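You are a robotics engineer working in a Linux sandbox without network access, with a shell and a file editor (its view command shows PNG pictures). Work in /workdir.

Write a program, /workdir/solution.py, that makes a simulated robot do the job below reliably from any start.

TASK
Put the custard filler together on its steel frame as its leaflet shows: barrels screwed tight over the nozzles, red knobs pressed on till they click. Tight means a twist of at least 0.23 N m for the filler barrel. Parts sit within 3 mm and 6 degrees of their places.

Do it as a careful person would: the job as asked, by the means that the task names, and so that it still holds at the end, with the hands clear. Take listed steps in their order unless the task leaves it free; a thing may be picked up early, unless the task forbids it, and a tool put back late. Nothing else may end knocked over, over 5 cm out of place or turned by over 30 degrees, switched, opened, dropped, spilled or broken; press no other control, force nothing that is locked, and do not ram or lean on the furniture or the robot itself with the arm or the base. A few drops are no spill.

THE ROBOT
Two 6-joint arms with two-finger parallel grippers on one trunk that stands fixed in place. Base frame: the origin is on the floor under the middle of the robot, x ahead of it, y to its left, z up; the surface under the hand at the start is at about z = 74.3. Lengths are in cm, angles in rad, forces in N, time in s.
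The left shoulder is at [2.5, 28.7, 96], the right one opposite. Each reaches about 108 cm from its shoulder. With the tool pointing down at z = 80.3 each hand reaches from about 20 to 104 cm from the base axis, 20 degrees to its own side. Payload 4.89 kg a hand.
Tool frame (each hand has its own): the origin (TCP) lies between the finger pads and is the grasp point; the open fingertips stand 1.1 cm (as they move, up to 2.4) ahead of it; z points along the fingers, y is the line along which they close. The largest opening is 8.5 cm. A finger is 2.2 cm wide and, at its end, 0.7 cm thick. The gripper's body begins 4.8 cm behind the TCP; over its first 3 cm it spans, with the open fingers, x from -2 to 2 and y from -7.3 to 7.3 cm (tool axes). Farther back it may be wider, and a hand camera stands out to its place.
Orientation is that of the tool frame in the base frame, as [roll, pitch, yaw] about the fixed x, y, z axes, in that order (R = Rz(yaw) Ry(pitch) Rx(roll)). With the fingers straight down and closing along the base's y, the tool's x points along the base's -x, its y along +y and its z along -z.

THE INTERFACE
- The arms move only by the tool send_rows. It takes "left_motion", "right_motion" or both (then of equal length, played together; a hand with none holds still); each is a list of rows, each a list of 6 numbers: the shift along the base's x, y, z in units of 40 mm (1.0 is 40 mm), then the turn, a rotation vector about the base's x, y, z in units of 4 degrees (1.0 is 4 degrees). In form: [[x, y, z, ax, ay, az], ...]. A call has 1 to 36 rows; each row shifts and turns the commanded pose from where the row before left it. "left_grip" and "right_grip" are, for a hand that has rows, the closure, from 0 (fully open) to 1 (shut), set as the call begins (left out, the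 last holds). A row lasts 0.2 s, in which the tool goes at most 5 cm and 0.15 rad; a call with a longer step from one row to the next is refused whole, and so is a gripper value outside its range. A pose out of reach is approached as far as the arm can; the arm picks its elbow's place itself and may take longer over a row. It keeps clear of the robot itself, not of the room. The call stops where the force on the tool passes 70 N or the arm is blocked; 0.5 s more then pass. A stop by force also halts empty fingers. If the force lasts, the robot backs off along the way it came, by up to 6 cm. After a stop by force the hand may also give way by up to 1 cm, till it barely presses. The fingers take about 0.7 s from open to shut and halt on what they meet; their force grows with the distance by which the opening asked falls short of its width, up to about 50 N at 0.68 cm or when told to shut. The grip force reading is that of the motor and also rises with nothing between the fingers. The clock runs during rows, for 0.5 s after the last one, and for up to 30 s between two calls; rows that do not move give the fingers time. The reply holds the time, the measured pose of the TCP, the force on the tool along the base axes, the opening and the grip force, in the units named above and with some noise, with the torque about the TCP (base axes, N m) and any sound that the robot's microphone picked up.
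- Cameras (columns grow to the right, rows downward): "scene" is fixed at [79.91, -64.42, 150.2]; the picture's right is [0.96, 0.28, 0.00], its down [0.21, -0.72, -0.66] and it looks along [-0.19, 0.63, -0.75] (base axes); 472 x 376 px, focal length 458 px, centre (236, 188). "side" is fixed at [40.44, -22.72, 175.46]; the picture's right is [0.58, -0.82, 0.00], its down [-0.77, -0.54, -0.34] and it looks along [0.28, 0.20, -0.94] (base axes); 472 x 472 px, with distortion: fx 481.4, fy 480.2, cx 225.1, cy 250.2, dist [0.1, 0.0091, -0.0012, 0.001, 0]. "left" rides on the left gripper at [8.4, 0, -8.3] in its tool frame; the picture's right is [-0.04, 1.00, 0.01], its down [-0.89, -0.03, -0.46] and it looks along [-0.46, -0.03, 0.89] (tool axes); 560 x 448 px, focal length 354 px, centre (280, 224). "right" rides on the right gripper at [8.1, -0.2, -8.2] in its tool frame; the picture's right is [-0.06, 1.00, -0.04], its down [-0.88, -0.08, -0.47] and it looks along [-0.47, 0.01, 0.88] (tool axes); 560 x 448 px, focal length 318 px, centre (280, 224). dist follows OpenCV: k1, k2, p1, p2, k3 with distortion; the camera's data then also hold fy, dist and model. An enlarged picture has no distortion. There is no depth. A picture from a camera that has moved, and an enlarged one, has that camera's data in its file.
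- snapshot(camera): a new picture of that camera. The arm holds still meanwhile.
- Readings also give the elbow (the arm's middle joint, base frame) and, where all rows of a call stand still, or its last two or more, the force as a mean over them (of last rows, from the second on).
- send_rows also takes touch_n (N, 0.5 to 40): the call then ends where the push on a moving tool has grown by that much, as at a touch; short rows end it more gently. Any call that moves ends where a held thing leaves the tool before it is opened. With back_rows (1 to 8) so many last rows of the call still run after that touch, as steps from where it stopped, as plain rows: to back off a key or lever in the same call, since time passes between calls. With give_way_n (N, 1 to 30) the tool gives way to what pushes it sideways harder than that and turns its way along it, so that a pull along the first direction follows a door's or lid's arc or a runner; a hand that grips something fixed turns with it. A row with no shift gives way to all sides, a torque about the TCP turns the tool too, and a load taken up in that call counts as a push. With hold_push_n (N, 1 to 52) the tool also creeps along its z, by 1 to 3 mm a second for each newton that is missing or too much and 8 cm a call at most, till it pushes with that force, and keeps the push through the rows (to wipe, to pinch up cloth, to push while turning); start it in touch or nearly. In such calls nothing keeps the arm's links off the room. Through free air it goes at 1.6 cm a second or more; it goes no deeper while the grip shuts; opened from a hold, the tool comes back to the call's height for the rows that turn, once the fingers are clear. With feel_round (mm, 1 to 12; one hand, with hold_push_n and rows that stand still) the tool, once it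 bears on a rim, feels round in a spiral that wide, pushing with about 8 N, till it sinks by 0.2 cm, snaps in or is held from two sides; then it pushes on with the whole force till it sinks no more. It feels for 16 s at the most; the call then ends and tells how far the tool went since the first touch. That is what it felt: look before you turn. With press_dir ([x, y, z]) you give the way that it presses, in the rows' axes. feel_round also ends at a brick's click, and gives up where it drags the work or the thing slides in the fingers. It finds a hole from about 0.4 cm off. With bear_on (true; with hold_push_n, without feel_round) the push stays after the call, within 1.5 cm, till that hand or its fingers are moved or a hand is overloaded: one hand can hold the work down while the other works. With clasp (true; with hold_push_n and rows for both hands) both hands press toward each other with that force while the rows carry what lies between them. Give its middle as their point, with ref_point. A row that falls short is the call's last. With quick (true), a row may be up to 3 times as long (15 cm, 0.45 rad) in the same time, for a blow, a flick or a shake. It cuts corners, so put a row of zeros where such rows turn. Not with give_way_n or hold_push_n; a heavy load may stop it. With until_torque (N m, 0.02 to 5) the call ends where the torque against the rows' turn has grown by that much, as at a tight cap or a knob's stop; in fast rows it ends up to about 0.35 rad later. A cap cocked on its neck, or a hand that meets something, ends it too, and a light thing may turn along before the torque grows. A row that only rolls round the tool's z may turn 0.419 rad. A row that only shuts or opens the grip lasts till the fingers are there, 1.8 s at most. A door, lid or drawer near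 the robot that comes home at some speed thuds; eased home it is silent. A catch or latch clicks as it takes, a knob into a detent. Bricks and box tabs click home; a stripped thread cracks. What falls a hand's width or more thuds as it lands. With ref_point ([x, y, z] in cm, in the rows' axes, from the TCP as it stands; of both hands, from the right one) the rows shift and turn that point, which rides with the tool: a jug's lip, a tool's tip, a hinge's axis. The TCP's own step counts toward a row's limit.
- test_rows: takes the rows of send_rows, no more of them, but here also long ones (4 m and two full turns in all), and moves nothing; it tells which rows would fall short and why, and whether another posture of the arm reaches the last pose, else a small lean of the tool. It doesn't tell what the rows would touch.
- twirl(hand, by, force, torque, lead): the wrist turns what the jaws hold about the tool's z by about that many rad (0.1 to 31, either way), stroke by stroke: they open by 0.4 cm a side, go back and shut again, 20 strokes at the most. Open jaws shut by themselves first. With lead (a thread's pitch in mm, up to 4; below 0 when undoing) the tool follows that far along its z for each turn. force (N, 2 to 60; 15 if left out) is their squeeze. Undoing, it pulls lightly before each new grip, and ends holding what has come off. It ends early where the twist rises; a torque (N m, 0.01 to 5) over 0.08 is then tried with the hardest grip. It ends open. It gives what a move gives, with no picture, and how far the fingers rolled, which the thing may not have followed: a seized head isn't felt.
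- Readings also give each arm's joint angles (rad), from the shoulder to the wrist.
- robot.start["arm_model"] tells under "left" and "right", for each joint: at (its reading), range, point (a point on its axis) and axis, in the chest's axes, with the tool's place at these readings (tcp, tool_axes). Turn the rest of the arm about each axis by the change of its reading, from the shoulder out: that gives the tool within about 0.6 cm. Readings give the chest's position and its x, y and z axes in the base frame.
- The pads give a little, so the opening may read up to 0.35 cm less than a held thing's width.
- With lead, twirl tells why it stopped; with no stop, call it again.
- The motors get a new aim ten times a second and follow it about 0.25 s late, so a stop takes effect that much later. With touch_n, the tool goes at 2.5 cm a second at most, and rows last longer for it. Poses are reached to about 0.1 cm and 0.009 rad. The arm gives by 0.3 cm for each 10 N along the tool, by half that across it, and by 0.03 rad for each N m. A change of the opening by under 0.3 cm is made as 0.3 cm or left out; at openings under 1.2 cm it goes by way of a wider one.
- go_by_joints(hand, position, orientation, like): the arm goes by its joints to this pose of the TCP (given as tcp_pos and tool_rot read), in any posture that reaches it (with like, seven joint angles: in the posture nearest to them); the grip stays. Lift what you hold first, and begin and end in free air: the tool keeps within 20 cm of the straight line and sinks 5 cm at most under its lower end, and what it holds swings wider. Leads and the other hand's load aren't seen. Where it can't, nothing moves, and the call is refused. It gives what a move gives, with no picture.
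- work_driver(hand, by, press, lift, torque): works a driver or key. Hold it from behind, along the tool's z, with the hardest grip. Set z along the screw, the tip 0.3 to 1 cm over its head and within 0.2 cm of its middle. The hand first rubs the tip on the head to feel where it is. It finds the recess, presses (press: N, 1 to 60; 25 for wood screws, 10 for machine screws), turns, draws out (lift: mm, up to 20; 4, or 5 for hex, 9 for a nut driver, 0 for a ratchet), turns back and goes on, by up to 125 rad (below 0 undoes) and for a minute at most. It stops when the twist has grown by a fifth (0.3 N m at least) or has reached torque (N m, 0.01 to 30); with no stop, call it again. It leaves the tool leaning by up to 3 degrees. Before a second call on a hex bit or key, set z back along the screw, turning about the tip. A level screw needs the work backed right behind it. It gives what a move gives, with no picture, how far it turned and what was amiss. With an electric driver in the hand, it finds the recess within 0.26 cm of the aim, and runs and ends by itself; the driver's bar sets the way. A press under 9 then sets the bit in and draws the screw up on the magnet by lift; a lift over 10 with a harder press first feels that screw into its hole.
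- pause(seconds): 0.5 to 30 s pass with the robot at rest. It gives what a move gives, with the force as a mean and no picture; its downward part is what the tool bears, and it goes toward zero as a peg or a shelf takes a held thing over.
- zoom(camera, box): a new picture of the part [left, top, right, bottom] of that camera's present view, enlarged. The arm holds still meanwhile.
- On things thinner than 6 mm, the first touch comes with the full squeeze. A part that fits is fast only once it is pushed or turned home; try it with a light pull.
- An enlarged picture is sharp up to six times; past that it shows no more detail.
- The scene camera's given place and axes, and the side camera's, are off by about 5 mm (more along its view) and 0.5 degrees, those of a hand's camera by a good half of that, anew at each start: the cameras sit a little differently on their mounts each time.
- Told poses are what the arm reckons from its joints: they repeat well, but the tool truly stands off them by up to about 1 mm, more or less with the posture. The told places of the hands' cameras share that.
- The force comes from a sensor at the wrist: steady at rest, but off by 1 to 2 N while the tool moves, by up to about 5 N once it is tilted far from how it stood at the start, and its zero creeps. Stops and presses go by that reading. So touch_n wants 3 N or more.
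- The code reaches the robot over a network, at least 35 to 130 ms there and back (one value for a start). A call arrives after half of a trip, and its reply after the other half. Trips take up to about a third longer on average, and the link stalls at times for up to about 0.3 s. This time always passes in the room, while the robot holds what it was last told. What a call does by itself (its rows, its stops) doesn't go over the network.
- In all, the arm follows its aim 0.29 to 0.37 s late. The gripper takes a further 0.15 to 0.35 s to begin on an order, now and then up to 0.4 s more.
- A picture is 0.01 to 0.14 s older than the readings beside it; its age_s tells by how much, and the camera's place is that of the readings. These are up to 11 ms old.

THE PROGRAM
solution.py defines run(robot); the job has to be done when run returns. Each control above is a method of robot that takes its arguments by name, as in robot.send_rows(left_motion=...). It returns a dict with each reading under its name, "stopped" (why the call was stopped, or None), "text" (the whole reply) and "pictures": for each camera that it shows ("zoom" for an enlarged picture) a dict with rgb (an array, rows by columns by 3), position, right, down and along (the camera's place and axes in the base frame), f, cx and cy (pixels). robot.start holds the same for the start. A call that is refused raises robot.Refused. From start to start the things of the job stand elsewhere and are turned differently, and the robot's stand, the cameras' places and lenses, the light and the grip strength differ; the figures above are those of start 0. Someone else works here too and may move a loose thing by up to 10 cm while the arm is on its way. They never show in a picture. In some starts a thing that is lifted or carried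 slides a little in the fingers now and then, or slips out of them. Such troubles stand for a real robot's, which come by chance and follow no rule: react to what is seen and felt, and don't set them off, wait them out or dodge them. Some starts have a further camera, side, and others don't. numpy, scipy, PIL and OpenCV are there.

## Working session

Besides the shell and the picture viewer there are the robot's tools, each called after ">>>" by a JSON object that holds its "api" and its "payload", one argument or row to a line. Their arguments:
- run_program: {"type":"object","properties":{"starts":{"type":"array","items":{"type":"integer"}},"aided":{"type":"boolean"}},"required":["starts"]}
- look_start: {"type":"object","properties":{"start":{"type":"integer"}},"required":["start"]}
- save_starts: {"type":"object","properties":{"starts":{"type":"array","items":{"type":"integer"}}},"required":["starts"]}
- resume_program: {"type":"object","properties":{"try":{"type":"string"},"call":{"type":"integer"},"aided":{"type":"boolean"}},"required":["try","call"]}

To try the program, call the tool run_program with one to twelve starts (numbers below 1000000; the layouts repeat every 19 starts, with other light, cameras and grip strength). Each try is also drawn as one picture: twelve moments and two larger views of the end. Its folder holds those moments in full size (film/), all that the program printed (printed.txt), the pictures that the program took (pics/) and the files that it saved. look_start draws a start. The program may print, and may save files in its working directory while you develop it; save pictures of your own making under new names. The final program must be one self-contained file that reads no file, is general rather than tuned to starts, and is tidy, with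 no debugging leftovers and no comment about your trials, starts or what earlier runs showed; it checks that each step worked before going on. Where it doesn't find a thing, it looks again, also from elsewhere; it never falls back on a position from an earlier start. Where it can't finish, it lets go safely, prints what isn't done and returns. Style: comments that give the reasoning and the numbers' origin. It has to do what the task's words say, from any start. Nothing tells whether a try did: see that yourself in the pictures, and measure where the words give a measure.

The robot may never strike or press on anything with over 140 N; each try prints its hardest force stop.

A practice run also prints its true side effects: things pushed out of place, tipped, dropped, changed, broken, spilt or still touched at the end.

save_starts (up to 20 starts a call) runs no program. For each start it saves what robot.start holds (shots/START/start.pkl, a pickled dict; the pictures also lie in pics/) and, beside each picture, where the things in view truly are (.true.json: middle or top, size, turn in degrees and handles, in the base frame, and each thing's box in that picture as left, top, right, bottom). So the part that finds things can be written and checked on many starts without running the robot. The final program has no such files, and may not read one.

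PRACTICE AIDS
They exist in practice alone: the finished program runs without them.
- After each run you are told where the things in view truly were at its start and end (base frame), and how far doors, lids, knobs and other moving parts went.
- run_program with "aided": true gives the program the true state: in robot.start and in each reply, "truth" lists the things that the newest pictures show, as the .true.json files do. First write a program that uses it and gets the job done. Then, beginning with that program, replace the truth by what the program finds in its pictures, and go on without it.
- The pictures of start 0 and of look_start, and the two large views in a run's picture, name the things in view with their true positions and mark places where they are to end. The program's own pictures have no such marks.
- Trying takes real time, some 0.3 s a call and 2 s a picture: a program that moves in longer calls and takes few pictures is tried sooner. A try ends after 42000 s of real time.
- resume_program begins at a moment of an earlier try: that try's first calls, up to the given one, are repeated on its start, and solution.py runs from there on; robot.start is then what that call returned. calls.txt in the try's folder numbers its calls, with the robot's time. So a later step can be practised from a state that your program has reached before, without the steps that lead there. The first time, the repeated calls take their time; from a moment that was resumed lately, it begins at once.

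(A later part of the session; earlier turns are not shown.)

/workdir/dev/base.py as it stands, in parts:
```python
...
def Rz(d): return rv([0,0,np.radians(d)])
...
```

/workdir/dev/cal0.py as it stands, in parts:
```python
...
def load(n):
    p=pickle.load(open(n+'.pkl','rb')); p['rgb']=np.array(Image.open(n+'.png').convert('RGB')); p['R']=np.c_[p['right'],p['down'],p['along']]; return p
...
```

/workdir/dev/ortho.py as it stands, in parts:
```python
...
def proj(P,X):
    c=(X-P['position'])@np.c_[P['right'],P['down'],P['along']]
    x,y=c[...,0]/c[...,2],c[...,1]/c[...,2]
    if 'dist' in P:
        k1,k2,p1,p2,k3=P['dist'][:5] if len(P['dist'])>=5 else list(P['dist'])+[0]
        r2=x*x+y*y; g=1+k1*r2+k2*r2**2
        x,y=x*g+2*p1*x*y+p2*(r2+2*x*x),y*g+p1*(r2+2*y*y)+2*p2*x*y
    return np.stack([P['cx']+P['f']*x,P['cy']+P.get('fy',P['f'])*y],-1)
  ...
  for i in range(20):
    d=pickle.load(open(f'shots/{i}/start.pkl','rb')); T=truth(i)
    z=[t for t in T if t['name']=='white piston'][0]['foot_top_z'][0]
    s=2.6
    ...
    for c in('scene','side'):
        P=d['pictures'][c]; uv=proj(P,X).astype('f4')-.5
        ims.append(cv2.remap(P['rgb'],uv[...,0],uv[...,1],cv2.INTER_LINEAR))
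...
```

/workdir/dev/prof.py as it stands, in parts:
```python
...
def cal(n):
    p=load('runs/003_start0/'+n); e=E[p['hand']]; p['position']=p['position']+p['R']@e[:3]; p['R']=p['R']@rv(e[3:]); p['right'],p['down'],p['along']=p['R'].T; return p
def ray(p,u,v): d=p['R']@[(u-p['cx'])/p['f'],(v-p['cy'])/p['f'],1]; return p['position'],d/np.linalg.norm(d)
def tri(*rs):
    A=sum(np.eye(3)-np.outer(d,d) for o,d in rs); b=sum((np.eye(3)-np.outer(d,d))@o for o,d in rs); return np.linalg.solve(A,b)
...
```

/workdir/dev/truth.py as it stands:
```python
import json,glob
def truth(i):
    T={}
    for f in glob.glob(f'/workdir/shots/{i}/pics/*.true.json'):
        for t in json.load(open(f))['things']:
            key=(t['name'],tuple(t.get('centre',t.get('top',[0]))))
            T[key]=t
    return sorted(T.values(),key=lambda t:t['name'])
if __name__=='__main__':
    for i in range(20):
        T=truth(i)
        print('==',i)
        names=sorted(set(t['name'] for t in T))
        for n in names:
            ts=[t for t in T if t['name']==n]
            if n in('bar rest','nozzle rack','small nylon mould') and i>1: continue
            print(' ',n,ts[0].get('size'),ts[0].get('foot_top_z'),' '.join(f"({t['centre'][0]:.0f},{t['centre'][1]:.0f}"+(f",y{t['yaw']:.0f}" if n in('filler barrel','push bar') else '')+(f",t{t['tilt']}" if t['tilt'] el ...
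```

View /workdir/pics/a.png

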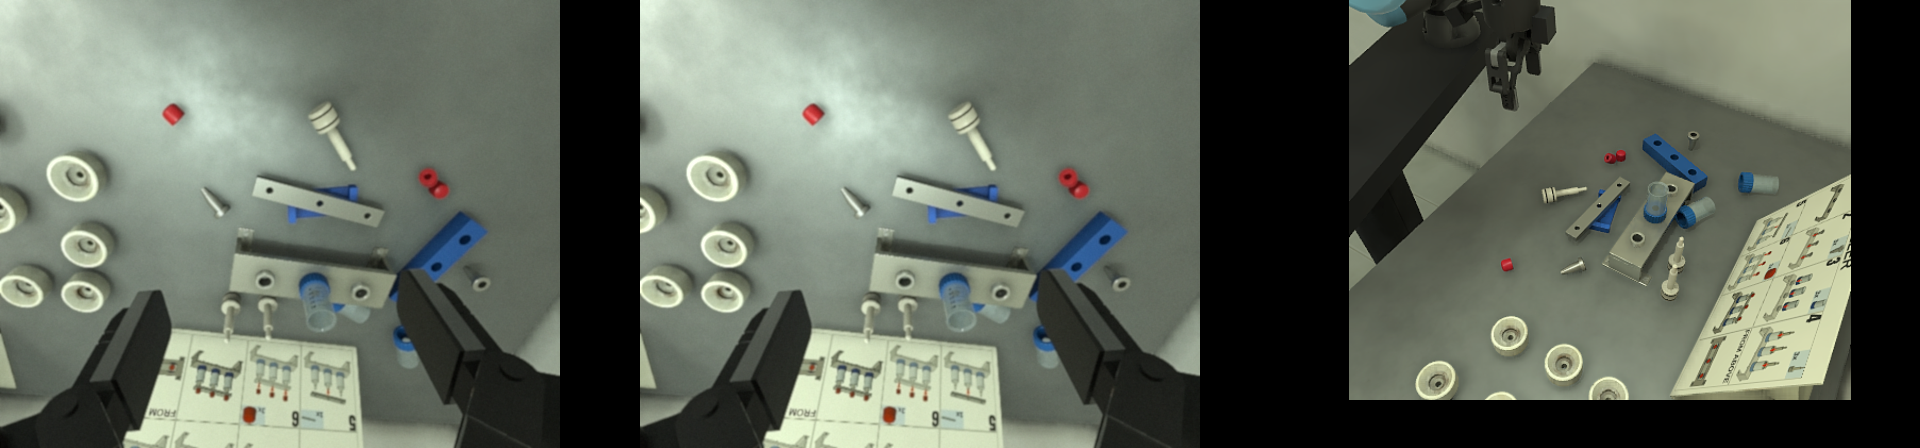

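```bash
cd /workdir
cat > dev/room.py <<'E'
import sys; sys.path.insert(0,'dev')
from ortho import *
from scipy.ndimage import maximum_filter
acc=0;cnt=0; FR={}
for i in range(20):
    d=pickle.load(open(f'shots/{i}/start.pkl','rb')); T=truth(i)
    z=[t for t in T if t['name']=='white piston'][0]['foot_top_z'][0]; sc=[t for t in T if t['name']=='push bar'][0]['size'][0]/18.3
    for c in('scene','side'):
        P=d['pictures'][c]; s=5
        xs=50+np.arange(45*s)/s; ys=-25+np.arange(80*s)/s
        X=np.stack(list(np.meshgrid(xs,ys,indexing='ij'))+[np.full((len(xs),len(ys)),z+6.2*sc)],-1)
        uv=proj(P,X).astype('f4')-.5; im=cv2.remap(P['rgb'],uv[...,0],uv[...,1],cv2.INTER_LINEAR,borderMode=cv2.BORDER_REPLICATE); g=np.log(im.max(2).astype('f4')+20)
        r=np.hypot(*np.mgrid[-8:9,-8:9])/s; a=np.arctan2(*np.mgrid[-8:9,-8:9]); k0=(r<.7)/(r<.7).sum()
        S=np.min([cv2.filter2D(g,-1,(m/m.sum()-k0).astype('f4')) for m in [(r>1)&(r<1.4)&(np.cos(a-b)>.7) for b in np.arange(4)*np.pi/2]],0)
        best=(-1,)
        for yaw in np.radians(np.arange(-20,20,.5)):
            e=7.04*sc*s*np.array([np.cos(yaw),-np.sin(yaw)])
            S3=np.cbrt(np.prod([np.maximum(0,cv2.warpAffine(S,np.float32([[1,0,j*e[0]],[0,1,j*e[1]]]),S.shape[::-1])) for j in(-1,0,1)],0))
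            k=np.unravel_index(S3.argmax(),S3.shape)
            if S3[k]>best[0]: best=(S3[k],xs[k[0]],ys[k[1]],yaw)
        print(i,c,np.round(best[:3],2),round(np.degrees(best[3]),1),end=' | ')
        if best[0]<.35: continue
        FR.setdefault(i,best[1:]+(z,sc))
        s=8; a=55-np.arange(105*s)/s; b=55-np.arange(125*s)/s; A,B=np.meshgrid(a,b,indexing='ij'); cy,sy=np.cos(best[3]),np.sin(best[3])
        X=np.stack([best[1]+A*cy-B*sy,best[2]+A*sy+B*cy,A*0+z],-1); uv=proj(P,X).astype('f4')-.5
        im=cv2.remap(P['rgb'],uv[...,0],uv[...,1],cv2.INTER_LINEAR).astype('f4'); acc=acc+im; cnt=cnt+(im.sum(2,keepdims=True)>0)
    L=[t for t in T if 'leaflet' in t['name'] or 'frame' in t['name']]
    print([(t['name'],t['size']) for t in L])
im=(acc/np.maximum(cnt,1)*1.3).clip(0,255).astype('u1')
for x in range(-40,55,10):
    for y in range(-60,55,10): cv2.circle(im,((55-y)*8,(55-x)*8),1,(255,255,0),-1)
    cv2.putText(im,str(x),(0,(55-x)*8),0,.4,(255,255,0))
for y in range(-60,55,10): cv2.putText(im,str(y),((55-y)*8,12),0,.4,(255,255,0))
side=np.vstack([cv2.imread(f'shots/{i}/pics/000_side.png')[:420,:,::-1] for i in(6,19)])
cv2.imwrite('pics/a.png',np.hstack([im,side])[...,::-1]); pickle.dump(FR,open('dev/frames.pkl','wb'))
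E
python3 dev/room.py; grep -o "filler leaflet[^}]*" -r runs/*/pics/*.json runs/*/printed.txt | head -2
```

```text
0 scene [ 1.05 73.2  -5.4 ] -14.5 | 0 side [ 0.93 72.8  -5.4 ] -14.5 | []
1 scene [ 1.06 76.    9.4 ] -3.0 | 1 side [ 1.18 76.4   9.6 ] -3.0 | []
2 scene [ 0.87 65.6  30.  ] -1.5 | 2 side [ 1.04 65.8  29.6 ] -1.0 | []
3 scene [ 0.93 67.   32.8 ] 12.5 | 3 side [ 0.93 65.2  31.4 ] 13.0 | []
4 scene [ 0.88 69.   34.6 ] 6.5 | 4 side [ 0.8 69.  34.6] 6.5 | []
5 scene [ 1.04 64.4  16.8 ] -1.5 | 5 side [ 0.99 64.   16.2 ] -1.5 | []
6 scene [ 0.82 70.4  -6.4 ] -14.0 | 6 side [ 0.67 72.   -3.8 ] -13.0 | []
7 scene [ 0.96 75.6  15.  ] -7.5 | 7 side [ 1.04 74.   15.6 ] -7.5 | []
8 scene [ 1.03 82.2   7.  ] -4.5 | 8 side [ 0.78 81.8   7.  ] -4.5 | []
9 scene [ 0.82 67.2  30.8 ] 14.0 | 9 side [ 0.58 67.8  31.  ] 11.5 | []
10 scene [ 0.93 65.2  17.  ] 3.0 | 10 side [ 0.77 64.6  16.4 ] 2.5 | []
11 scene [ 1.08 66.8  30.4 ] 13.0 | 11 side [ 1.03 67.8  30.  ] 13.0 | []
12 scene [ 0.98 72.8  11.  ] -1.5 | 12 side [ 1.05 72.8  12.2 ] -3.0 | []
13 scene [ 1.06 82.2  33.  ] 13.0 | 13 side [ 0.96 82.4  33.8 ] 13.0 | []
14 scene [ 0.84 69.6  13.2 ] -8.0 | 14 side [ 0.78 69.   12.  ] -8.0 | []
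15 scene [ 0.9 72.8 10.6] -3.5 | 15 side [ 0.89 72.6   9.6 ] -3.0 | []
16 scene [ 0.92 71.6   8.6 ] -5.0 | 16 side [ 1.07 72.4   8.8 ] -6.0 | []
17 scene [ 1. 80. 27.] -9.5 | 17 side [ 0.98 79.2  27.  ] -9.5 | []
18 scene [ 0.96 70.    4.4 ] -6.0 | 18 side [ 0.97 71.    5.4 ] -6.0 | []
19 scene [ 1.01 73.4  -5.2 ] -14.5 | 19 side [ 0.44 73.8  -5.4 ] -15.0 | []
```

View /workdir/pics/a.png

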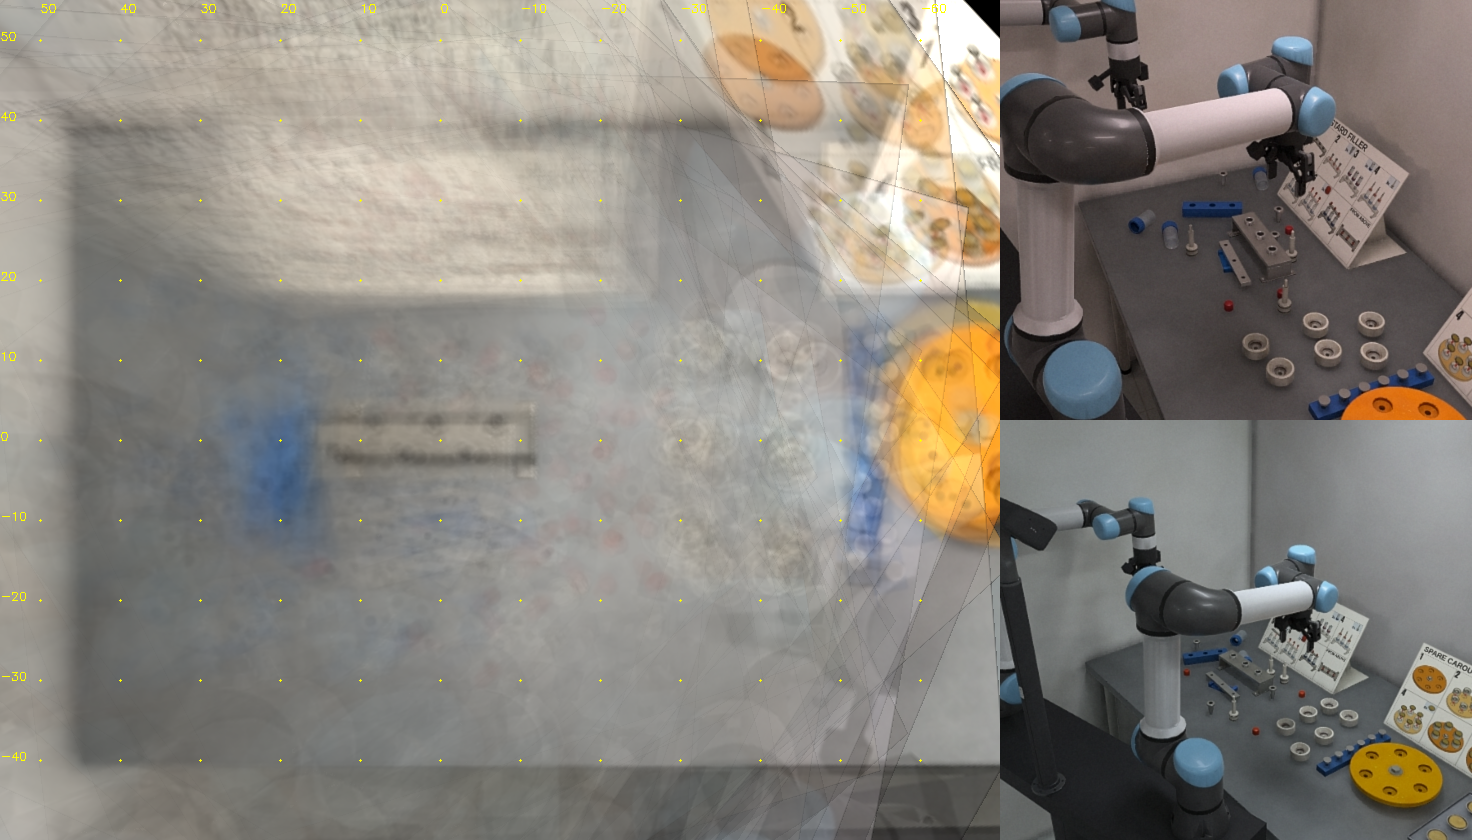

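```bash
cd /workdir
python3 - <<'E' 2>&1 | tail -n +2
import sys; sys.path.insert(0,'dev')
from prof import *
C=np.array([73.456,-5.358,74.35]); R=Rz(np.degrees(1.327)-90)
def t(*a): return R.T@(tri(*[ray(cal(n),u,v) for n,u,v in a])-C)
def at(n,u,v,z):
    o,d=ray(cal(n),u,v); return R.T@(o+d*(74.35+z-o[2])/d[2]-C)
print('plate corner',t(('left_cal0',512,342),('left_cal1',524,372),('right_cal0',508,331)))
print(t(('left_cal6',311,436),('right_cal6',311,431)),t(('left_cal6',437,404),('right_cal6',436,401),('right_cal3',149,412)),t(('left_cal6',311,436),('right_cal3',28,339)))
print([at('left_cal6',311,436,5.1),at('left_cal6',437,404,5.1),at('right_cal3',28,339,5.1),at('right_cal3',149,412,5.1)])
print('feet',t(('left_cal0',31,40),('left_cal1',47,79)),t(('left_cal0',84,45),('left_cal1',97,87)),[at('left_cal0',u,v,.3) for u,v in((31,40),(84,45),(490,140),(538,148),(56,63))])
import json
def raw(n):
    p=json.load(open(n+'.json')); p={k:np.array(v) for k,v in p.items()}; p['R']=np.c_[p['right'],p['down'],p['along']]; return p
def at2(p,u,v,z):
    o,d=ray(p,u,v); return R.T@(o+d*(74.35+z-o[2])/d[2]-C)
# leaflet corners from the side zoom
p=raw('runs/002_start0/pics/001_zoom'); print('leaflet',at2(p,1,256,0),at2(p,148,12,25.5))
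p=raw('shots/0/pics/000_scene'); print(at2(p,304,366,0),at2(p,386,205,0),at2(p,464,355,25.5))
p=raw('shots/0/pics/000_right'); print(at2(p,266,264,0))
p=raw('shots/0/pics/000_left'); print(at2(p,219,360,0))
E
grep -ho '"name": "filler leaflet"[^}]*' -r runs shots | head -3;  grep -ho '"name": "[a-z ]*"' -r runs shots | sort | uniq -c; python3 - <<'E'
import sys; sys.path.insert(0,'/workdir/dev')
from truth import *
for i in range(19): print([(t['size'],t['tilt']) for t in truth(i) if t['name'] in('nozzle rack','bar rest')],end=' ')
E
```

```text
plate corner [ 3.091 11.729  5.124]
[ -2.893 -10.394   6.539] [ 2.231  0.751 20.536] [ 2.443  1.062 20.708]
[array([ -3.189, -11.679,   5.1  ]), array([  3.065, -11.669,   5.1  ]), array([ 3.214, 11.652,  5.1  ]), array([-3.161, 11.6  ,  5.1  ])]
feet [ -4.641 -11.656   0.561] [-4.774 -9.602 -0.23 ] [array([ -4.596, -11.729,   0.3  ]), array([-4.867, -9.449,  0.3  ]), array([-4.583,  9.327,  0.3  ]), array([-4.69 , 11.645,  0.3  ]), array([ -3.855, -10.619,   0.3  ])]
leaflet [16.584 12.584  0.   ] [30.414 12.228 25.5  ]
[ 16.042 -26.079   0.   ] [16.72  14.011  0.   ] [ 32.342 -25.947  25.5  ]
[ 17.192 -27.758   0.   ]
[17.692 12.878  0.   ]
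     20 "name": "bar rest"
    240 "name": "filler barrel"
     48 "name": "nozzle rack"
     80 "name": "push bar"
    240 "name": "red knob"
    172 "name": "small nylon mould"
    240 "name": "steel nozzle"
    240 "name": "white piston"
[([9.7, 4.7, 1.5], 0), ([3.8, 16.9, 3.0], 0)] [] [([4.0, 17.8, 3.2], 0)] [] [([9.0, 4.4, 1.4], 0), ([3.8, 17.1, 3.0], 0)] [([3.9, 17.5, 3.1], 0)] [] [([4.0, 18.0, 3.2], 0)] [([3.9, 17.8, 3.2], 0)] [([9.0, 4.4, 1.3], 0), ([3.9, 17.3, 3.1], 0)] [([9.1, 4.5, 1.4], 0), ([3.7, 16.7, 3.0], 0)] [] [] [([3.7, 16.9, 3.0], 0)] [([3.9, 17.5, 3.1], 0)] [] [([9.5, 4.7, 1.5], 0), ([3.8, 17.2, 3.1], 0)] [] [([3.9, 17.7, 3.1], 90)] 
```

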